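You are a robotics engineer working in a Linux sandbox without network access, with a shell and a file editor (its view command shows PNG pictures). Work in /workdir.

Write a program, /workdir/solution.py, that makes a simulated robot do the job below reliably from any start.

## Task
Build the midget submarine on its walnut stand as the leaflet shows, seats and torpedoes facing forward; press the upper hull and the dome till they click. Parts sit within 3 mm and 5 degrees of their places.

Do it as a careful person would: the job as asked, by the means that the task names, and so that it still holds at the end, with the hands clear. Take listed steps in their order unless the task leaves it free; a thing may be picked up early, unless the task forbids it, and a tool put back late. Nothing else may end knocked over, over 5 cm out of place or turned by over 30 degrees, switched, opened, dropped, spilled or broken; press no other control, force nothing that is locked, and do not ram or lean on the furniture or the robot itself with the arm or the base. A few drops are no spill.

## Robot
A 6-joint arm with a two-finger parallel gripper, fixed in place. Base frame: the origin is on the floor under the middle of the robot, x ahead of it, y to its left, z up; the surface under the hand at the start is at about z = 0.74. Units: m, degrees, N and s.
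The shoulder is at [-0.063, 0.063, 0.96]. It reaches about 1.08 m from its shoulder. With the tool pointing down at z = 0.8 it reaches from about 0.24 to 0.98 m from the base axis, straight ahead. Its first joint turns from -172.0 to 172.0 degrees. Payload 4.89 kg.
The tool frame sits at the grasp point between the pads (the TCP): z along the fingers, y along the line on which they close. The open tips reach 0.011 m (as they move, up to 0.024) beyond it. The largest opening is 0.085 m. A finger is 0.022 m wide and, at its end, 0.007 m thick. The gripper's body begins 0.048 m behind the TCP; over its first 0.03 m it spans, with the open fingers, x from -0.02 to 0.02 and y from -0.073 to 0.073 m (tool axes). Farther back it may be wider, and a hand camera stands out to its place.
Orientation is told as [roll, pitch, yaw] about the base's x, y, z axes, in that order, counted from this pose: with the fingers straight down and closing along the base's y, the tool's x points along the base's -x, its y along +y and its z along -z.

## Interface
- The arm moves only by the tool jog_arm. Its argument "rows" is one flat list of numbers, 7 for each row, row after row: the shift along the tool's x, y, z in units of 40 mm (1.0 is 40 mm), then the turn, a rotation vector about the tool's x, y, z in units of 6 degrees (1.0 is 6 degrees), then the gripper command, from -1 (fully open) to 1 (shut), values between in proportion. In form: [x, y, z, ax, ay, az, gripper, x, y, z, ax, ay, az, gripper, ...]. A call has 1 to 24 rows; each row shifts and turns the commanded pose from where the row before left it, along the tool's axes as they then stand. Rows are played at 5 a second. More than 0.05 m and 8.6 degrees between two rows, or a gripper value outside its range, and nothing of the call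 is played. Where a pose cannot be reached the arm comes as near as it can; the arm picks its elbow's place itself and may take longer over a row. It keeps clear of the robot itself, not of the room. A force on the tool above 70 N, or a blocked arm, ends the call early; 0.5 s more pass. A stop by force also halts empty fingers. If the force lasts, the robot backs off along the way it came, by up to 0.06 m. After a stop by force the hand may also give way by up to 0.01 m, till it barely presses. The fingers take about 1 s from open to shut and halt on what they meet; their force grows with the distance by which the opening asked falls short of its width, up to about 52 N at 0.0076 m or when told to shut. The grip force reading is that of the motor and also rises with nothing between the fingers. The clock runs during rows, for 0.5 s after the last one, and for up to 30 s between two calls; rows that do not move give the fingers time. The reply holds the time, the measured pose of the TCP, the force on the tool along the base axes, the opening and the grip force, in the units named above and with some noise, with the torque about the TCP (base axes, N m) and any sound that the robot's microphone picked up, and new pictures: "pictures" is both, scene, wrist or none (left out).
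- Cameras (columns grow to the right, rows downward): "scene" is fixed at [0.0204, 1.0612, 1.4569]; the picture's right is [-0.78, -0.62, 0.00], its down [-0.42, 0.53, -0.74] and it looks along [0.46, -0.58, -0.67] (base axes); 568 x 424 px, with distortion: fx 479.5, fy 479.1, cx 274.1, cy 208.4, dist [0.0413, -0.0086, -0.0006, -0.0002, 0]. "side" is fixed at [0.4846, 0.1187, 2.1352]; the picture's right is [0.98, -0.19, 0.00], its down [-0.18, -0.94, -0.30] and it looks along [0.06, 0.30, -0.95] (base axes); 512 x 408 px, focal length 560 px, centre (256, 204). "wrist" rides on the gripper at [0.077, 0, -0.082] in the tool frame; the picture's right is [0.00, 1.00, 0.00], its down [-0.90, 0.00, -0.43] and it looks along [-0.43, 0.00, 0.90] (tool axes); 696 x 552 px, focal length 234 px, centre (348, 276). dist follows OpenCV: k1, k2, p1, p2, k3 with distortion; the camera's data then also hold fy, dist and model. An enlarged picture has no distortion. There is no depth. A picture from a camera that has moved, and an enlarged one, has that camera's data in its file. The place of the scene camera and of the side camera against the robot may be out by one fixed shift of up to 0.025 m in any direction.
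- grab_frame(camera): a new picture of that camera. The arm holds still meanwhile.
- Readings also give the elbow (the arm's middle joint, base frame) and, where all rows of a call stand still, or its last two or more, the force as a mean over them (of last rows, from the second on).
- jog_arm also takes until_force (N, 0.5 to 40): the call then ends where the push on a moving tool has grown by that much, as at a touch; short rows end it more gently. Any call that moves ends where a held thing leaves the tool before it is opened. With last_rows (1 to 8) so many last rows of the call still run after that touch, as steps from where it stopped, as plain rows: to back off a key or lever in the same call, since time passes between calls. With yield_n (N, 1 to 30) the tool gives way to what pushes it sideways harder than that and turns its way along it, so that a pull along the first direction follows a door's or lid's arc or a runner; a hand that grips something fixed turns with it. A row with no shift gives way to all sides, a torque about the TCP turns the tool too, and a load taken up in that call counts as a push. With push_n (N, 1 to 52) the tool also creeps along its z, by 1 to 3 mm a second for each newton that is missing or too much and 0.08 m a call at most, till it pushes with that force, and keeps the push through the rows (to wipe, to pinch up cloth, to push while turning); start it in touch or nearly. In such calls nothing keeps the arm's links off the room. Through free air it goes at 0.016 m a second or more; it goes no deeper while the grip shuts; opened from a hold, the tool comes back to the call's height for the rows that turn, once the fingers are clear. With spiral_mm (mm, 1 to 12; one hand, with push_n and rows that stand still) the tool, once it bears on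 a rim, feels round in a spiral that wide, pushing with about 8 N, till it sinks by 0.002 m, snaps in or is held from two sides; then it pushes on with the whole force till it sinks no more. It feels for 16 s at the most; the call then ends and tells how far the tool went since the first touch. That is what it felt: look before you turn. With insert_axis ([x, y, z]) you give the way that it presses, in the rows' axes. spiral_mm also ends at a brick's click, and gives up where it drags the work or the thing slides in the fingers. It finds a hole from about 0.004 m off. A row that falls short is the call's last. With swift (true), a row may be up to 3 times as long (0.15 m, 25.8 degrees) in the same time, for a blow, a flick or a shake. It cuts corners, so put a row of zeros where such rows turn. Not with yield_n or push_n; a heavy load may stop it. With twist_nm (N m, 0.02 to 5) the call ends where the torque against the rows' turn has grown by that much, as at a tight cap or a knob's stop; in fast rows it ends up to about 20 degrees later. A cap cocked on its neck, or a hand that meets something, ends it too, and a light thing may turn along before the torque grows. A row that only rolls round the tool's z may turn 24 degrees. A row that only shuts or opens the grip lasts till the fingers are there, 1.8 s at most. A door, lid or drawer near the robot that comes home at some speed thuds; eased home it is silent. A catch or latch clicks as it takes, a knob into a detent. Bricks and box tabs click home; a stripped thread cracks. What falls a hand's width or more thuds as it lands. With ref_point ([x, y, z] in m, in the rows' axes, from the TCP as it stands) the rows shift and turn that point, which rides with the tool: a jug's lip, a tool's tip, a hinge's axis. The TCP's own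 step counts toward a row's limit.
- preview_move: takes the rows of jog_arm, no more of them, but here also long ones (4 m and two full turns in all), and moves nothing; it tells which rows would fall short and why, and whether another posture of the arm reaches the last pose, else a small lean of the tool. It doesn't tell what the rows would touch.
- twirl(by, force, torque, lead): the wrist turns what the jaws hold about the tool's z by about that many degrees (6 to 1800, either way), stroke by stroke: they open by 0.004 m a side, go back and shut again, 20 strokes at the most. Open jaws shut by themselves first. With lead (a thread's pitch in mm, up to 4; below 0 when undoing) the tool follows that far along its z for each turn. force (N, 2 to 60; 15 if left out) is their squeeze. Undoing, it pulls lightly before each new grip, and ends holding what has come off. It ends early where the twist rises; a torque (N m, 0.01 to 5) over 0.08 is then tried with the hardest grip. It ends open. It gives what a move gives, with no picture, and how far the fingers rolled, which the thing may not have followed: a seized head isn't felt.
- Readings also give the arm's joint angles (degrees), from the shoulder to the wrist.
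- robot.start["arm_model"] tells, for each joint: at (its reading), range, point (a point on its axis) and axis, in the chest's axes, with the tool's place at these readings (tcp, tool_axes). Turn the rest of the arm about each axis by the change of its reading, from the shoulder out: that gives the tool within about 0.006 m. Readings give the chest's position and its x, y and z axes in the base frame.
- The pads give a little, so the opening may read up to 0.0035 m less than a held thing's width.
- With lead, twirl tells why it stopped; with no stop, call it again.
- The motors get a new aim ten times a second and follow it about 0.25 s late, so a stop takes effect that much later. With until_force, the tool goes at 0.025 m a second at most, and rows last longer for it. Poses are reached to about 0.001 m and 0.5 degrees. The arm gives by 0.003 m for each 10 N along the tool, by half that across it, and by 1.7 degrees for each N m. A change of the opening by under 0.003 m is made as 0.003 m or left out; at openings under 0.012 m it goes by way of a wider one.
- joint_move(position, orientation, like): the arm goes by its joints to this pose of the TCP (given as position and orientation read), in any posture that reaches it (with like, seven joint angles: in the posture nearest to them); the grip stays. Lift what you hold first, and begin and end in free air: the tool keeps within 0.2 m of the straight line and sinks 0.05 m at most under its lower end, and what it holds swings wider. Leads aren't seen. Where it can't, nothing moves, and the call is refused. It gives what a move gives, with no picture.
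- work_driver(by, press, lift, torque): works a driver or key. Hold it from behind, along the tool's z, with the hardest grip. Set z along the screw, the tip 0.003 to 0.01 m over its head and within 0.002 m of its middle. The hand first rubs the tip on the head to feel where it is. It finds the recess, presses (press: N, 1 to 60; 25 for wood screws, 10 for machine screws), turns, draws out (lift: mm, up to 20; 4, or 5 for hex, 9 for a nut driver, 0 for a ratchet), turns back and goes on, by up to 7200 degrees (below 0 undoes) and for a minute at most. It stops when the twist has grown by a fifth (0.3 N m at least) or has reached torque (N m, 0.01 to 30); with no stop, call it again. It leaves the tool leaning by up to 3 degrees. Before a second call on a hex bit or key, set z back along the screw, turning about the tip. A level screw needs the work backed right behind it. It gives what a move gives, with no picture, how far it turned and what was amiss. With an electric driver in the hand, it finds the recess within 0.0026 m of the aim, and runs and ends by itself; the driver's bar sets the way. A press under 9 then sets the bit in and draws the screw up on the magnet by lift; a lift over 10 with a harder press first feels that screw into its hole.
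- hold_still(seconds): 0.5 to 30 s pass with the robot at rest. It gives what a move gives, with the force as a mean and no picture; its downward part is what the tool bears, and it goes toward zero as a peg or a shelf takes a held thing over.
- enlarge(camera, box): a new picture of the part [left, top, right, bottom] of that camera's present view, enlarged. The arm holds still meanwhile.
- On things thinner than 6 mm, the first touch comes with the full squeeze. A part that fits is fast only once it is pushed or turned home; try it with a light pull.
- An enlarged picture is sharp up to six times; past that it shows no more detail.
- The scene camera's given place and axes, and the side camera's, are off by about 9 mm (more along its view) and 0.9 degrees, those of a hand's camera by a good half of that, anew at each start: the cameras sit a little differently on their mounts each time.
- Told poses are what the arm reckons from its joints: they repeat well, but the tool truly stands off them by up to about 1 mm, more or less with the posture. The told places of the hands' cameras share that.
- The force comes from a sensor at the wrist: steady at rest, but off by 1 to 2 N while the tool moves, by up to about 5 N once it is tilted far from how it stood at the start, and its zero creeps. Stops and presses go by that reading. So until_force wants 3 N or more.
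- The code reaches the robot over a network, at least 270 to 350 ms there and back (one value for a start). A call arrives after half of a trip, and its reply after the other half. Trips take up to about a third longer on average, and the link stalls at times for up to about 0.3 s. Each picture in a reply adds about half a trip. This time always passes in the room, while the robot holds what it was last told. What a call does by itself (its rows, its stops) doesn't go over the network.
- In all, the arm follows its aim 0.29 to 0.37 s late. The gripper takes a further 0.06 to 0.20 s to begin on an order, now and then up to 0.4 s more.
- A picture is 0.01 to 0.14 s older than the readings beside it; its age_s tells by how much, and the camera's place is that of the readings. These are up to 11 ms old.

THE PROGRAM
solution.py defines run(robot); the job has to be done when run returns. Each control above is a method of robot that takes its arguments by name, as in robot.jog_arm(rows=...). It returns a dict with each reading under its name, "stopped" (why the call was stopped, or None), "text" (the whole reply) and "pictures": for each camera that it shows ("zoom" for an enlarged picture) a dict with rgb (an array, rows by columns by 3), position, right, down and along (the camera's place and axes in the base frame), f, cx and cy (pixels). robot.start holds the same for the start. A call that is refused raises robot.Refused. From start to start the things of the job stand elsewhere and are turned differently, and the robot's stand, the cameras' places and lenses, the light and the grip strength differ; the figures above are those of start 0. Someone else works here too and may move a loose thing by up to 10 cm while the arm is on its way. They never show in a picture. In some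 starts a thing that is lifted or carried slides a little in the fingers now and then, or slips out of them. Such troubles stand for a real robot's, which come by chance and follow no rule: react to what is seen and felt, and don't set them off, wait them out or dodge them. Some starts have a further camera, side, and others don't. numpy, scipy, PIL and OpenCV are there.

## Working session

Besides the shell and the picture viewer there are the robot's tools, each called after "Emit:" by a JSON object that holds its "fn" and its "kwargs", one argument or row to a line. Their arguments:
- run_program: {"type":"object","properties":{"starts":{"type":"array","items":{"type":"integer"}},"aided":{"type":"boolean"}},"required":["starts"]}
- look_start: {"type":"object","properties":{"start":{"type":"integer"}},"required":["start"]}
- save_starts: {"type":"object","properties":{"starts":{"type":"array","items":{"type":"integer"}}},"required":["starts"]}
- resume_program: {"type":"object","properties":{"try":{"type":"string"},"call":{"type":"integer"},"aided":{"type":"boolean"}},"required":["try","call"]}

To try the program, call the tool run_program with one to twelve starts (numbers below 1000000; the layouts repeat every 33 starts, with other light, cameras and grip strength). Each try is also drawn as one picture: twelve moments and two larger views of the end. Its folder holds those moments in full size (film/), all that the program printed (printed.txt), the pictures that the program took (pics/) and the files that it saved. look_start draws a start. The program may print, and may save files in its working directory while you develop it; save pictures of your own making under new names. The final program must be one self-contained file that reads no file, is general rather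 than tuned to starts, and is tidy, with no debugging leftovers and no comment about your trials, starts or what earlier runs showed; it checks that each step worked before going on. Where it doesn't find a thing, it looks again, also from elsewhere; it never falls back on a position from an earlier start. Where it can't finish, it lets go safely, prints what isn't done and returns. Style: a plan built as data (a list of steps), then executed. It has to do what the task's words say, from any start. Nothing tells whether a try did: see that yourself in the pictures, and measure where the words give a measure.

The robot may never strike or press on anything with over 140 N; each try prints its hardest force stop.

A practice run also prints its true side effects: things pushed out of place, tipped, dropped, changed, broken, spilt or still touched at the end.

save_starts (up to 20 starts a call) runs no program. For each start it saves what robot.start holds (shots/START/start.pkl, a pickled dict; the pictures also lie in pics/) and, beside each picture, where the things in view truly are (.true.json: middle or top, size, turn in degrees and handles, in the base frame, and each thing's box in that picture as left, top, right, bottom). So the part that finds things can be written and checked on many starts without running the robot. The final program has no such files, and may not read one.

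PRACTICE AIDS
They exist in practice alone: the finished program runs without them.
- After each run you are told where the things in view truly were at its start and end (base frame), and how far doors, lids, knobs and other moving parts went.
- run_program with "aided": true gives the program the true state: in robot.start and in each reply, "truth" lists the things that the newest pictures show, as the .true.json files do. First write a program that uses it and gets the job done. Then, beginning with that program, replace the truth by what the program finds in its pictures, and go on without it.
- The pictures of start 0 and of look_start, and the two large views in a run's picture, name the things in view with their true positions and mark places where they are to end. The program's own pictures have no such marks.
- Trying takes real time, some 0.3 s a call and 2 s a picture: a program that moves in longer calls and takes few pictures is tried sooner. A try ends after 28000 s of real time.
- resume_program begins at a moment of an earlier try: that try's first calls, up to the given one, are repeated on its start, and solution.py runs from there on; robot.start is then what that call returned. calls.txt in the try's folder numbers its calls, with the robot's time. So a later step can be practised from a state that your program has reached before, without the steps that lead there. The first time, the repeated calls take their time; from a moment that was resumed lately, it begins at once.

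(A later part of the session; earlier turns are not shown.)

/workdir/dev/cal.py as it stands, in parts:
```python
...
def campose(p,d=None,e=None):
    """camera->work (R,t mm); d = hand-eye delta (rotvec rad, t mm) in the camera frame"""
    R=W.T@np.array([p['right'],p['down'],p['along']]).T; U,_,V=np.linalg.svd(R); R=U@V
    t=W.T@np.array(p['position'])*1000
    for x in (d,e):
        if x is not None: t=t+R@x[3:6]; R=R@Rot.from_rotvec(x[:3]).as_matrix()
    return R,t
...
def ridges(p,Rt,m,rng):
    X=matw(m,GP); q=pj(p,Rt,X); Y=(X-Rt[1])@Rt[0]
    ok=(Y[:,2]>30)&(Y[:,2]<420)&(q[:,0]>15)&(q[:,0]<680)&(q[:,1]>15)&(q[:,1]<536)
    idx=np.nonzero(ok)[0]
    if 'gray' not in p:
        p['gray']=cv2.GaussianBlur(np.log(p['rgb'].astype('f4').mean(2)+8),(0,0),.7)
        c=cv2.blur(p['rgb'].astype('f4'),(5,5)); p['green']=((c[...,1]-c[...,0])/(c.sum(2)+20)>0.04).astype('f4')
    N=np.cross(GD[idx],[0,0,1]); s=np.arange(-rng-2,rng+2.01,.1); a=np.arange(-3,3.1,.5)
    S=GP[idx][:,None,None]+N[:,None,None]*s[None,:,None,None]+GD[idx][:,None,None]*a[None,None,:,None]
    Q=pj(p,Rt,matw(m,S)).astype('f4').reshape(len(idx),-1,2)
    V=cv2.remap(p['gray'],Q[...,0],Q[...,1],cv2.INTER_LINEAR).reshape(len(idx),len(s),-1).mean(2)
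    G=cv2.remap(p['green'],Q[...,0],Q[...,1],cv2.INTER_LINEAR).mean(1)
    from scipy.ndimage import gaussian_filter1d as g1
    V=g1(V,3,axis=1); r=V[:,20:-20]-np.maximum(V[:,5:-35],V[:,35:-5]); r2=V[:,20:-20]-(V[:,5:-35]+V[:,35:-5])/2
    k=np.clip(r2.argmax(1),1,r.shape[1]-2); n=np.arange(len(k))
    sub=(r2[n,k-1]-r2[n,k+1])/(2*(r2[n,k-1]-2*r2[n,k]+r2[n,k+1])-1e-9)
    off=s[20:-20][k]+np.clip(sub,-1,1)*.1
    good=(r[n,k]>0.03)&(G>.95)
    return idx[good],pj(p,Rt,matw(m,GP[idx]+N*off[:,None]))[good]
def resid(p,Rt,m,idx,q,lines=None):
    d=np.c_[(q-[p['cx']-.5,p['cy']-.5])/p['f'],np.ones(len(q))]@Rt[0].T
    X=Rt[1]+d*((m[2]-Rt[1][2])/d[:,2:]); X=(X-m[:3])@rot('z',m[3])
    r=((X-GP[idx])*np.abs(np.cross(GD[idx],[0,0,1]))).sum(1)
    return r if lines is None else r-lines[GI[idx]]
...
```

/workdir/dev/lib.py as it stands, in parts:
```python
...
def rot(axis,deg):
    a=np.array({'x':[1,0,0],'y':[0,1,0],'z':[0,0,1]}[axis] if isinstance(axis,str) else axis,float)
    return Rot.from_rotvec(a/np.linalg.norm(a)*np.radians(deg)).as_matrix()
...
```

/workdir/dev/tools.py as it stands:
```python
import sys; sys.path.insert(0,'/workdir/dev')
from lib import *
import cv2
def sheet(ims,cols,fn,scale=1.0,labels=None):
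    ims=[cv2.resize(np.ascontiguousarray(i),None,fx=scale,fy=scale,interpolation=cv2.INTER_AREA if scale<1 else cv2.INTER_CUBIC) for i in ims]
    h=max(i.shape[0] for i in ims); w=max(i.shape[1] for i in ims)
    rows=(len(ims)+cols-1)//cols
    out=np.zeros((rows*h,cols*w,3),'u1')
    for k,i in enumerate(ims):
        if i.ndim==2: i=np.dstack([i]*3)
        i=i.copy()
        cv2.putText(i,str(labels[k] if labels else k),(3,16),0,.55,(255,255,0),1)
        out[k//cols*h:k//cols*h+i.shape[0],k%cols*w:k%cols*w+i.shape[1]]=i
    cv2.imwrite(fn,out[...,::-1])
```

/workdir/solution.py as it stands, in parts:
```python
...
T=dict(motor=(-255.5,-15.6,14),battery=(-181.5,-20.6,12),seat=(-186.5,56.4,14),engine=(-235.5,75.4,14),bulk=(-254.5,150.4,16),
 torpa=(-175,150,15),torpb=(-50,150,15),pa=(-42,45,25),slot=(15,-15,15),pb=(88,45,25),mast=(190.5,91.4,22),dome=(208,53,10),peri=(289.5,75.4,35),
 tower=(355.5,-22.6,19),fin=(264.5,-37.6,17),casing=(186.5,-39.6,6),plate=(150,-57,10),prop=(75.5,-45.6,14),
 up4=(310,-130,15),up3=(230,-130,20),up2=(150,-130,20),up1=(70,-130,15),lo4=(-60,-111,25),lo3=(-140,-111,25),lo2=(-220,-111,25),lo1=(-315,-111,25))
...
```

```bash
cd /workdir; cat > /tmp/t.py <<'E'
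import sys; sys.path.insert(0,'/workdir/dev')
from cal import *
np.set_printoptions(suppress=True,linewidth=150)
L=pickle.load(open('/workdir/runs/006_start9/log.pkl','rb'))
d=np.r_[np.radians([-0.585,-0.203,-0.012]),-4.79,-5.24,-1.85]; m=np.array([60.5,776.58,750.75,-0.01])
lines=np.array([0.,0.18,0.23,0.28,0.31,0.,-0.48,-0.45,-0.35,0.18,-0.17,-0.07,-0.12,-0.05,-0.01,-0.05,-0.03,-0.01,0.,0.04,0.06,0.1,0.17,0.25,0.25,-0.42,-0.35,-0.29,-0.23,0.17,-0.17,-0.05,-0.15,-0.12,-0.05,-0.01,0.04,0.07,0.,0.06,0.06,0.03,-0.18,0.01,0.02,0.03,0.06,-0.14,0.05,0.04,0.04,0.07,-0.13,0.05,0.05,0.07])
V=[]
for p in L:
    R,t=campose(p,d)
    a=ridges(p,(R,t),m,1.5)
    o=least_squares(lambda e:np.r_[resid(p,(R,t+e),m,*a,lines),e*.5],np.zeros(3),loss='cauchy',f_scale=.15)
    if np.abs(o.x).max()>.45: print(p['tag'],p['ori'],len(a[0]),o.x.round(2))
    Rm=rot('z',m[3])
    V.append(dict(rgb=p['rgb'],R=Rm.T@R,t=Rm.T@(t+o.x-m[:3]),f=p['f'],c=np.array([p['cx']-.5,p['cy']-.5]),tag=p['tag']))
pickle.dump(V,open('/workdir/dev/views9.pkl','wb'))
E
python3 /tmp/t.py
cat >> dev/tools.py <<'E'
T9=dict(motor=(-255.5,-15.6,14),battery=(-181.5,-20.6,12),seat=(-186.5,56.4,14),engine=(-235.5,75.4,14),bulk=(-254.5,150.4,16),
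 torpa=(-175,150,15),torpb=(-50,150,15),pa=(-42,45,25),slot=(15,-15,15),pb=(88,45,25),mast=(190.5,91.4,22),dome=(208,53,10),peri=(289.5,75.4,35),
 tower=(355.5,-22.6,19),fin=(264.5,-37.6,17),casing=(186.5,-39.6,6),plate=(150,-57,10),prop=(75.5,-45.6,14),
 up4=(310,-130,15),up3=(230,-130,20),up2=(150,-130,20),up1=(70,-130,15),lo4=(-60,-111,25),lo3=(-140,-111,25),lo2=(-220,-111,25),lo1=(-315,-111,25))
def virt(v,X,span,n=400,h=None,gain=True):
    """virtual upright camera centred on X, span mm wide"""
    h=h or n
    z=np.array(X,float)-v['t']; d=np.linalg.norm(z); z/=d
    x=np.cross(z,[0,0,1]) if abs(z[2])<.97 else np.cross(z,[0,1,0]); x/=np.linalg.norm(x); y=np.cross(z,x)
    R=np.array([x,y,z]).T; f=n*d/span; c=np.array([n/2-.5,h/2-.5])
    K=lambda f,c:np.array([[f,0,c[0]],[0,f,c[1]],[0,0,1]])
    H=K(v['f'],v['c'])@v['R'].T@R@np.linalg.inv(K(f,c))
    im=cv2.warpPerspective(v['rgb'],H,(n,h),flags=cv2.INTER_CUBIC|cv2.WARP_INVERSE_MAP)
    if gain: im=(255*(im/255.)**.7).astype('u1')
    return dict(rgb=im,R=R,t=v['t'],f=f,c=c)
def vp(v,X):
    Y=(np.asarray(X,float)-v['t'])@v['R']; return Y[...,:2]/Y[...,2:]*v['f']+v['c']
E
python3 - <<'E'
import sys; sys.path.insert(0,'/workdir/dev')
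from tools import *
V=pickle.load(open('/workdir/dev/views9.pkl','rb'))
ims=[];lab=[]
for n in ['motor','battery','seat','engine','bulk']:
    k=[i for i,v in enumerate(V) if v['tag']==n]
    ims+=[virt(V[i],T9[n],55,380)['rgb'] for i in k]+[np.zeros((9,9,3),'u1')]*(5-len(k)); lab+=k+['']*(5-len(k))
sheet(ims,5,'/tmp/a.png',labels=lab)
ims=[];lab=[]
for n,s in [('mast',60),('dome',36),('fin',50),('prop',45),('peri',85)]:
    k=[i for i,v in enumerate(V) if v['tag']==n]
    ims+=[virt(V[i],T9[n],s,380)['rgb'] for i in k]+[np.zeros((9,9,3),'u1')]*(5-len(k)); lab+=k+['']*(5-len(k))
sheet(ims,5,'/tmp/b.png',labels=lab)
E
```

```text
pa [0.8, -61.7, -45.2] 5 [-0.03 -0.11 -0.56]
lo2 [0.9, -61.4, -45.2] 132 [ 0.41 -0.04 -0.48]
pa [-14.0, -0.7, 45.7] 20 [-0.09  0.11 -0.5 ]
battery [-23.6, -53.9, 64.9] 125 [ 0.31 -0.46 -0.05]
lo2 [-2.0, -33.9, 137.1] 138 [0.43 0.12 0.88]
lo3 [-2.0, -33.9, 137.1] 145 [0.17 0.16 0.58]
lo4 [-2.0, -33.9, 137.1] 169 [-0.13  0.07  0.56]
up1 [-2.0, -33.9, 137.1] 142 [-0.27 -0.15  0.65]
up4 [-2.0, -33.9, 137.1] 125 [-0.16 -0.13  0.57]
prop [-2.0, -33.9, 137.1] 99 [0.17 0.02 1.08]
casing [-2.0, -33.9, 137.1] 162 [-0.15  0.01  0.47]
dome [-2.3, -33.5, 137.1] 192 [-0.24 -0.05  0.5 ]
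mast [-2.3, -33.5, 137.1] 131 [-0.18 -0.11  0.54]
pb [-2.3, -33.5, 137.1] 47 [ 0.07 -0.5   1.09]
slot [-2.3, -33.5, 137.1] 147 [ 0.12 -0.1   0.88]
pa [-2.3, -33.5, 137.1] 48 [ 0.29 -0.17  0.82]
torpa [-1.9, -18.5, 136.4] 107 [ 0.63 -0.21  0.92]
engine [-2.6, -33.6, 137.3] 155 [ 0.6  -0.34  0.98]
seat [-2.6, -33.6, 137.3] 160 [ 0.7  -0.26  0.97]
battery [-2.6, -33.6, 137.3] 137 [ 0.55 -0.51  0.78]
motor [-2.6, -33.6, 137.3] 181 [ 0.35 -0.27  0.56]Traceback (most recent call last):
  File "/tmp/t.py", line 10, in <module>
    a=ridges(p,(R,t),m,1.5)
  File "/workdir/dev/cal.py", line 34, in ridges
    Q=pj(p,Rt,matw(m,S)).astype('f4').reshape(len(idx),-1,2)
ValueError: cannot reshape array of size 0 into shape (0,newaxis,2)
Traceback (most recent call last):
  File "<stdin>", line 3, in <module>
FileNotFoundError: [Errno 2] No such file or directory: '/workdir/dev/views9.pkl'
```

View /tmp/a.png

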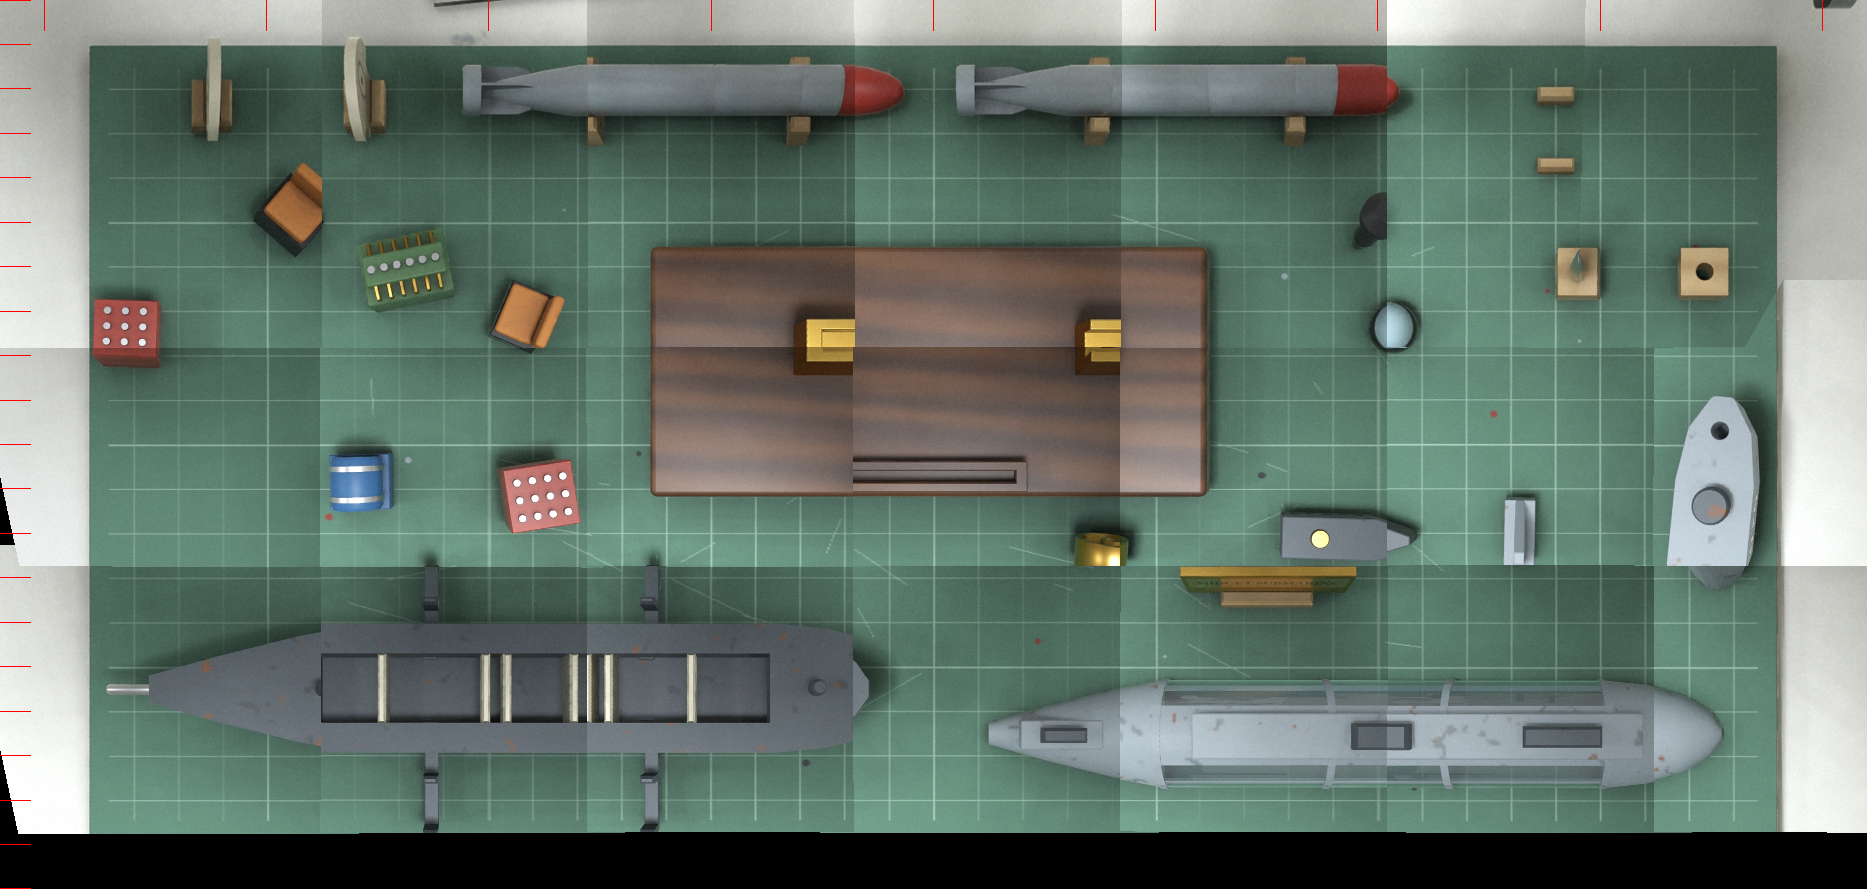

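View /tmp/b.png

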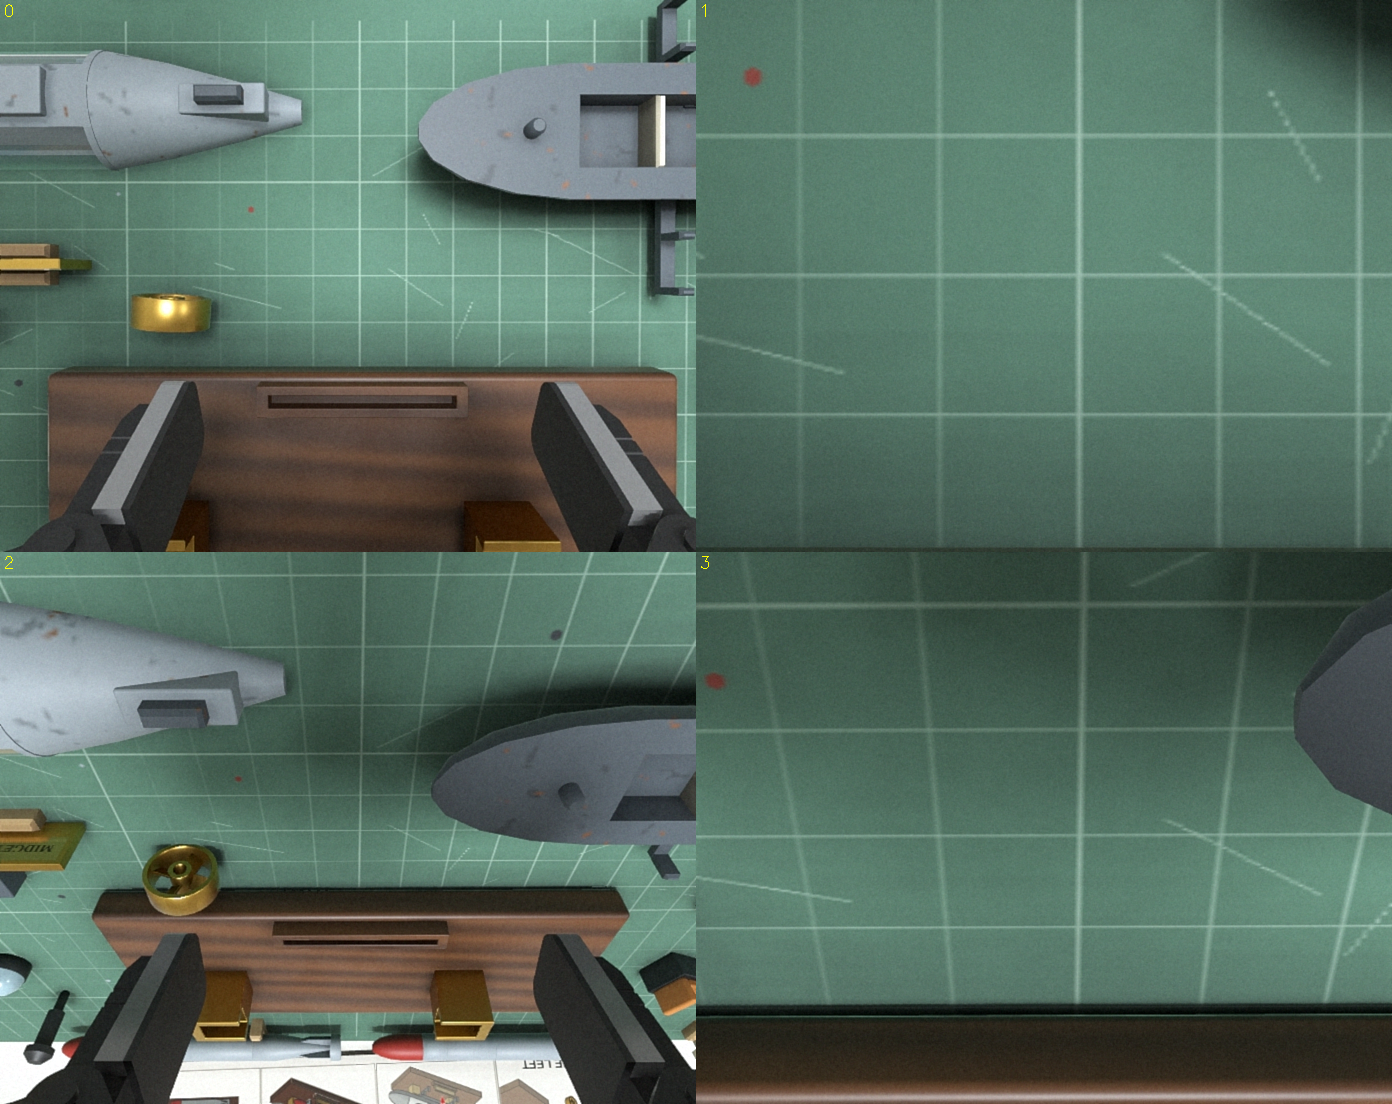

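```bash
cd /workdir; sed -i 's/^    idx=np.nonzero(ok)\[0\]/    idx=np.nonzero(ok)[0]\n    if len(idx)==0: return idx,np.zeros((0,2))/' dev/cal.py; sed -i 's/    if np.abs(o.x).max()>.45: print.*/    print(len(V),p["tag"],np.round(p["ori"]).astype(int),end="; ")/' /tmp/t.py; python3 /tmp/t.py && python3 - <<'E'
import sys; sys.path.insert(0,'/workdir/dev')
from tools import *
V=pickle.load(open('/workdir/dev/views9.pkl','rb'))
ims=[];lab=[]
for n in ['motor','battery','seat','engine','bulk']:
    k=[i for i,v in enumerate(V) if v['tag']==n]
    ims+=[virt(V[i],T9[n],55,300)['rgb'] for i in k]+[np.zeros((9,9,3),'u1')]*(5-len(k)); lab+=k+['']*(5-len(k))
sheet(ims,5,'/tmp/a.png',labels=lab)
ims=[];lab=[]
for n,s in [('mast',60),('dome',36),('fin',50),('prop',45),('peri',85)]:
    k=[i for i,v in enumerate(V) if v['tag']==n]
    ims+=[virt(V[i],T9[n],s,300)['rgb'] for i in k]+[np.zeros((9,9,3),'u1')]*(5-len(k)); lab+=k+['']*(5-len(k))
sheet(ims,5,'/tmp/b.png',labels=lab)
E
```

```text
0 motor [  0 -47 -45]; 1 battery [  0 -47 -45]; 2 seat [  0 -47 -45]; 3 engine [  0 -47 -45]; 4 bulk [  0 -47 -45]; 5 torpa [  0 -47 -45]; 6 pa [  1 -62 -45]; 7 slot [  1 -62 -45]; 8 pb [  1 -62 -45]; 9 mast [  1 -62 -45]; 10 dome [  1 -62 -45]; 11 peri [  1 -62 -45]; 12 tower [  1 -62 -45]; 13 fin [  1 -62 -45]; 14 casing [  1 -62 -45]; 15 plate [  1 -62 -45]; 16 prop [  1 -62 -45]; 17 up4 [  1 -62 -45]; 18 up1 [  1 -62 -45]; 19 lo4 [  1 -62 -45]; 20 lo3 [  1 -62 -45]; 21 lo2 [  1 -61 -45]; 22 lo1 [  1 -61 -45]; 23 lo1 [-14   0  46]; 24 lo2 [-14   0  46]; 25 lo3 [-14   0  46]; 26 lo4 [-14   0  46]; 27 up1 [-14   0  46]; 28 up2 [-14   0  46]; 29 up3 [-14   0  46]; 30 up4 [-14   0  46]; 31 prop [-14   0  46]; 32 plate [-14   0  46]; 33 casing [-14   0  46]; 34 fin [-14   0  46]; 35 tower [-14   0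  46]; 36 peri [-14  -1  46]; 37 dome [-14  -1  46]; 38 mast [-14  -1  46]; 39 pb [-14  -1  46]; 40 slot [-14  -1  46]; 41 pa [-14  -1  46]; 42 torpb [-14  -1  46]; 43 torpa [-14  -1  46]; 44 bulk [-14  -2  46]; 45 engine [-14  -2  46]; 46 seat [-14  -2  46]; 47 battery [-14  -2  46]; 48 motor [-14  -2  46]; 49 motor [-24 -54  65]; 50 battery [-24 -54  65]; 51 seat [-24 -54  65]; 52 engine [-24 -54  65]; 53 bulk [-18 -40  58]; 54 torpa [-18 -40  58]; 55 torpb [-18 -40  58]; 56 pa [-24 -54  65]; 57 slot [-24 -54  65]; 58 pb [-24 -54  65]; 59 mast [-24 -54  65]; 60 dome [-24 -54  65]; 61 peri [-24 -54  65]; 62 tower [-24 -54  65]; 63 fin [-24 -54  65]; 64 casing [-24 -54  65]; 65 plate [-24 -54  65]; 66 prop [-24 -54  65]; 67 up4 [-24 -54  65]; 68 up3 [-24 -54  65]; 69 up2 [-24 -54  65]; 70 up1 [-24 -54  65]; 71 lo4 [-24 -54  65]; 72 lo3 [-24 -54  65]; 73 lo2 [-24 -54  65]; 74 lo1 [-24 -54  65]; 75 lo1 [ -2 -34 137]; 76 lo2 [ -2 -34 137]; 77 lo3 [ -2 -34 137]; 78 lo4 [ -2 -34 137]; 79 up1 [ -2 -34 137]; 80 up4 [ -2 -34 137]; 81 prop [ -2 -34 137]; 82 plate [ -2 -34 137]; 83 casing [ -2 -34 137]; 84 fin [ -2 -34 137]; 85 tower [ -2 -34 137]; 86 peri [ -2 -33 137]; 87 dome [ -2 -34 137]; 88 mast [ -2 -34 137]; 89 pb [ -2 -34 137]; 90 slot [ -2 -34 137]; 91 pa [ -2 -34 137]; 92 torpa [ -2 -18 136]; 93 bulk [ -2 -18 136]; 94 engine [ -3 -34 137]; 95 seat [ -3 -34 137]; 96 battery [ -3 -34 137]; 97 motor [ -3 -34 137]; 98 motor [  16  -33 -157]; 99 battery [  16  -33 -157]; 100 slot [  17  -33 -158]; 101 dome [  17  -33 -158]; 102 peri [  18  -33 -160]; 103 tower [  19  -33 -161]; 104 fin [  19  -33 -161]; 105 casing [  19  -33 -161]; 106 plate [  19  -33 -161]; 107 prop [  19  -33 -161]; 108 up4 [  19  -33 -161]; 109 up3 [  19  -33 -161]; 110 up2 [  19  -33 -161]; 111 up1 [  19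  -33 -161]; 112 lo4 [  19  -33 -161]; 113 lo3 [  19  -33 -161]; 114 lo2 [  19  -33 -161]; 115 lo1 [  19  -33 -161]; 
```

View /tmp/a.png

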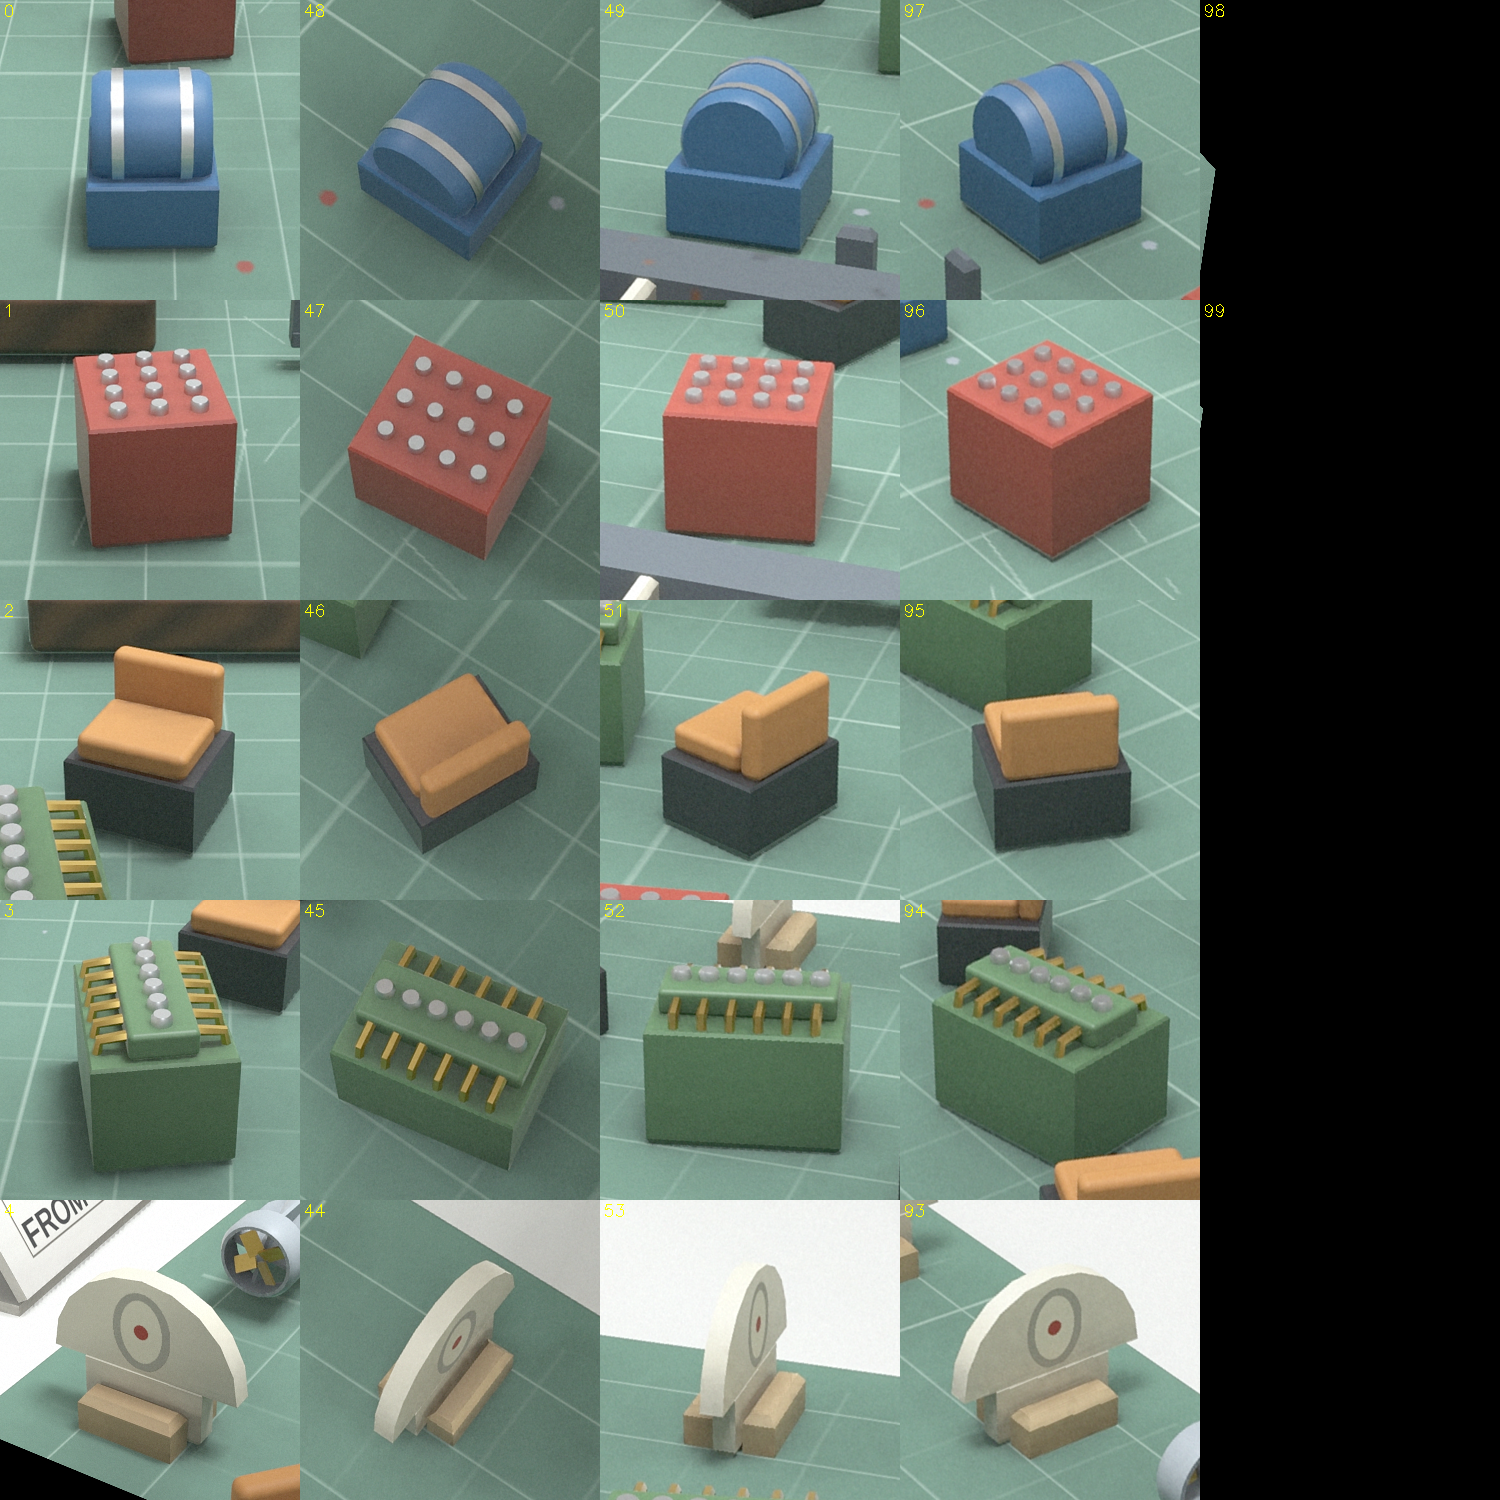

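View /tmp/b.png

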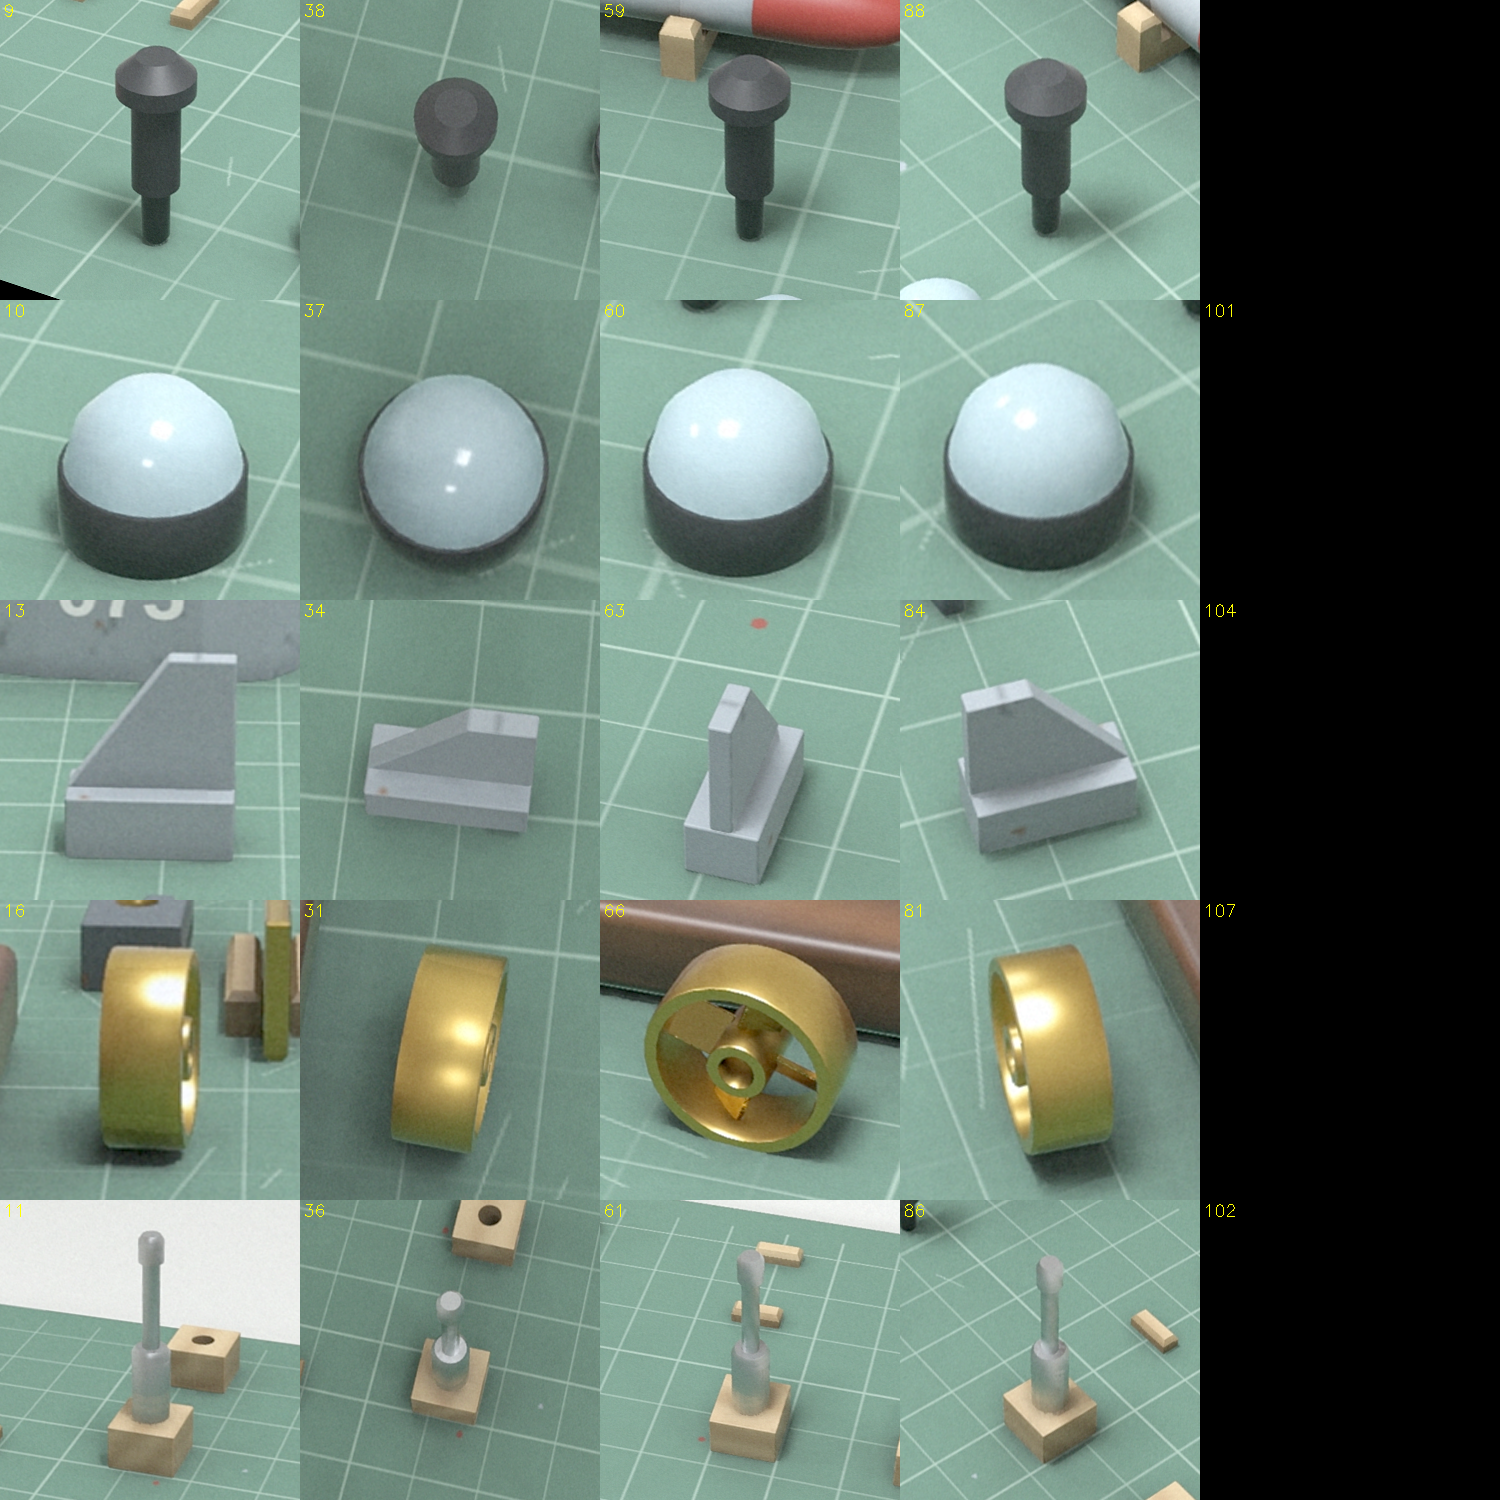

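```bash
cd /workdir; python3 - <<'E'
import sys; sys.path.insert(0,'/workdir/dev')
from tools import *
V=pickle.load(open('/workdir/dev/views9.pkl','rb'))[:98]
ims=[];lab=[]
for n,s in [('tower',100),('casing',80),('plate',90),('slot',110),('pa',60),('pb',60)]:
    k=[i for i,v in enumerate(V) if v['tag']==n]
    ims+=[virt(V[i],T9[n],s,400,280)['rgb'] for i in k]; lab+=k
sheet(ims,4,'/tmp/a.png',labels=lab)
ims=[];lab=[]
for n in ['lo1','lo2','lo3','lo4','up1','up2','up3','up4']:
    k=[i for i,v in enumerate(V) if v['tag']==n and not(n in('lo3',) and i<23)]
    k=k[-3:] if n[0]=='l' else k
    ims+=[virt(V[i],T9[n],120,400,280)['rgb'] for i in k]; lab+=k
sheet(ims,4,'/tmp/b.png',labels=lab)
E
```

```text
(no output)
```

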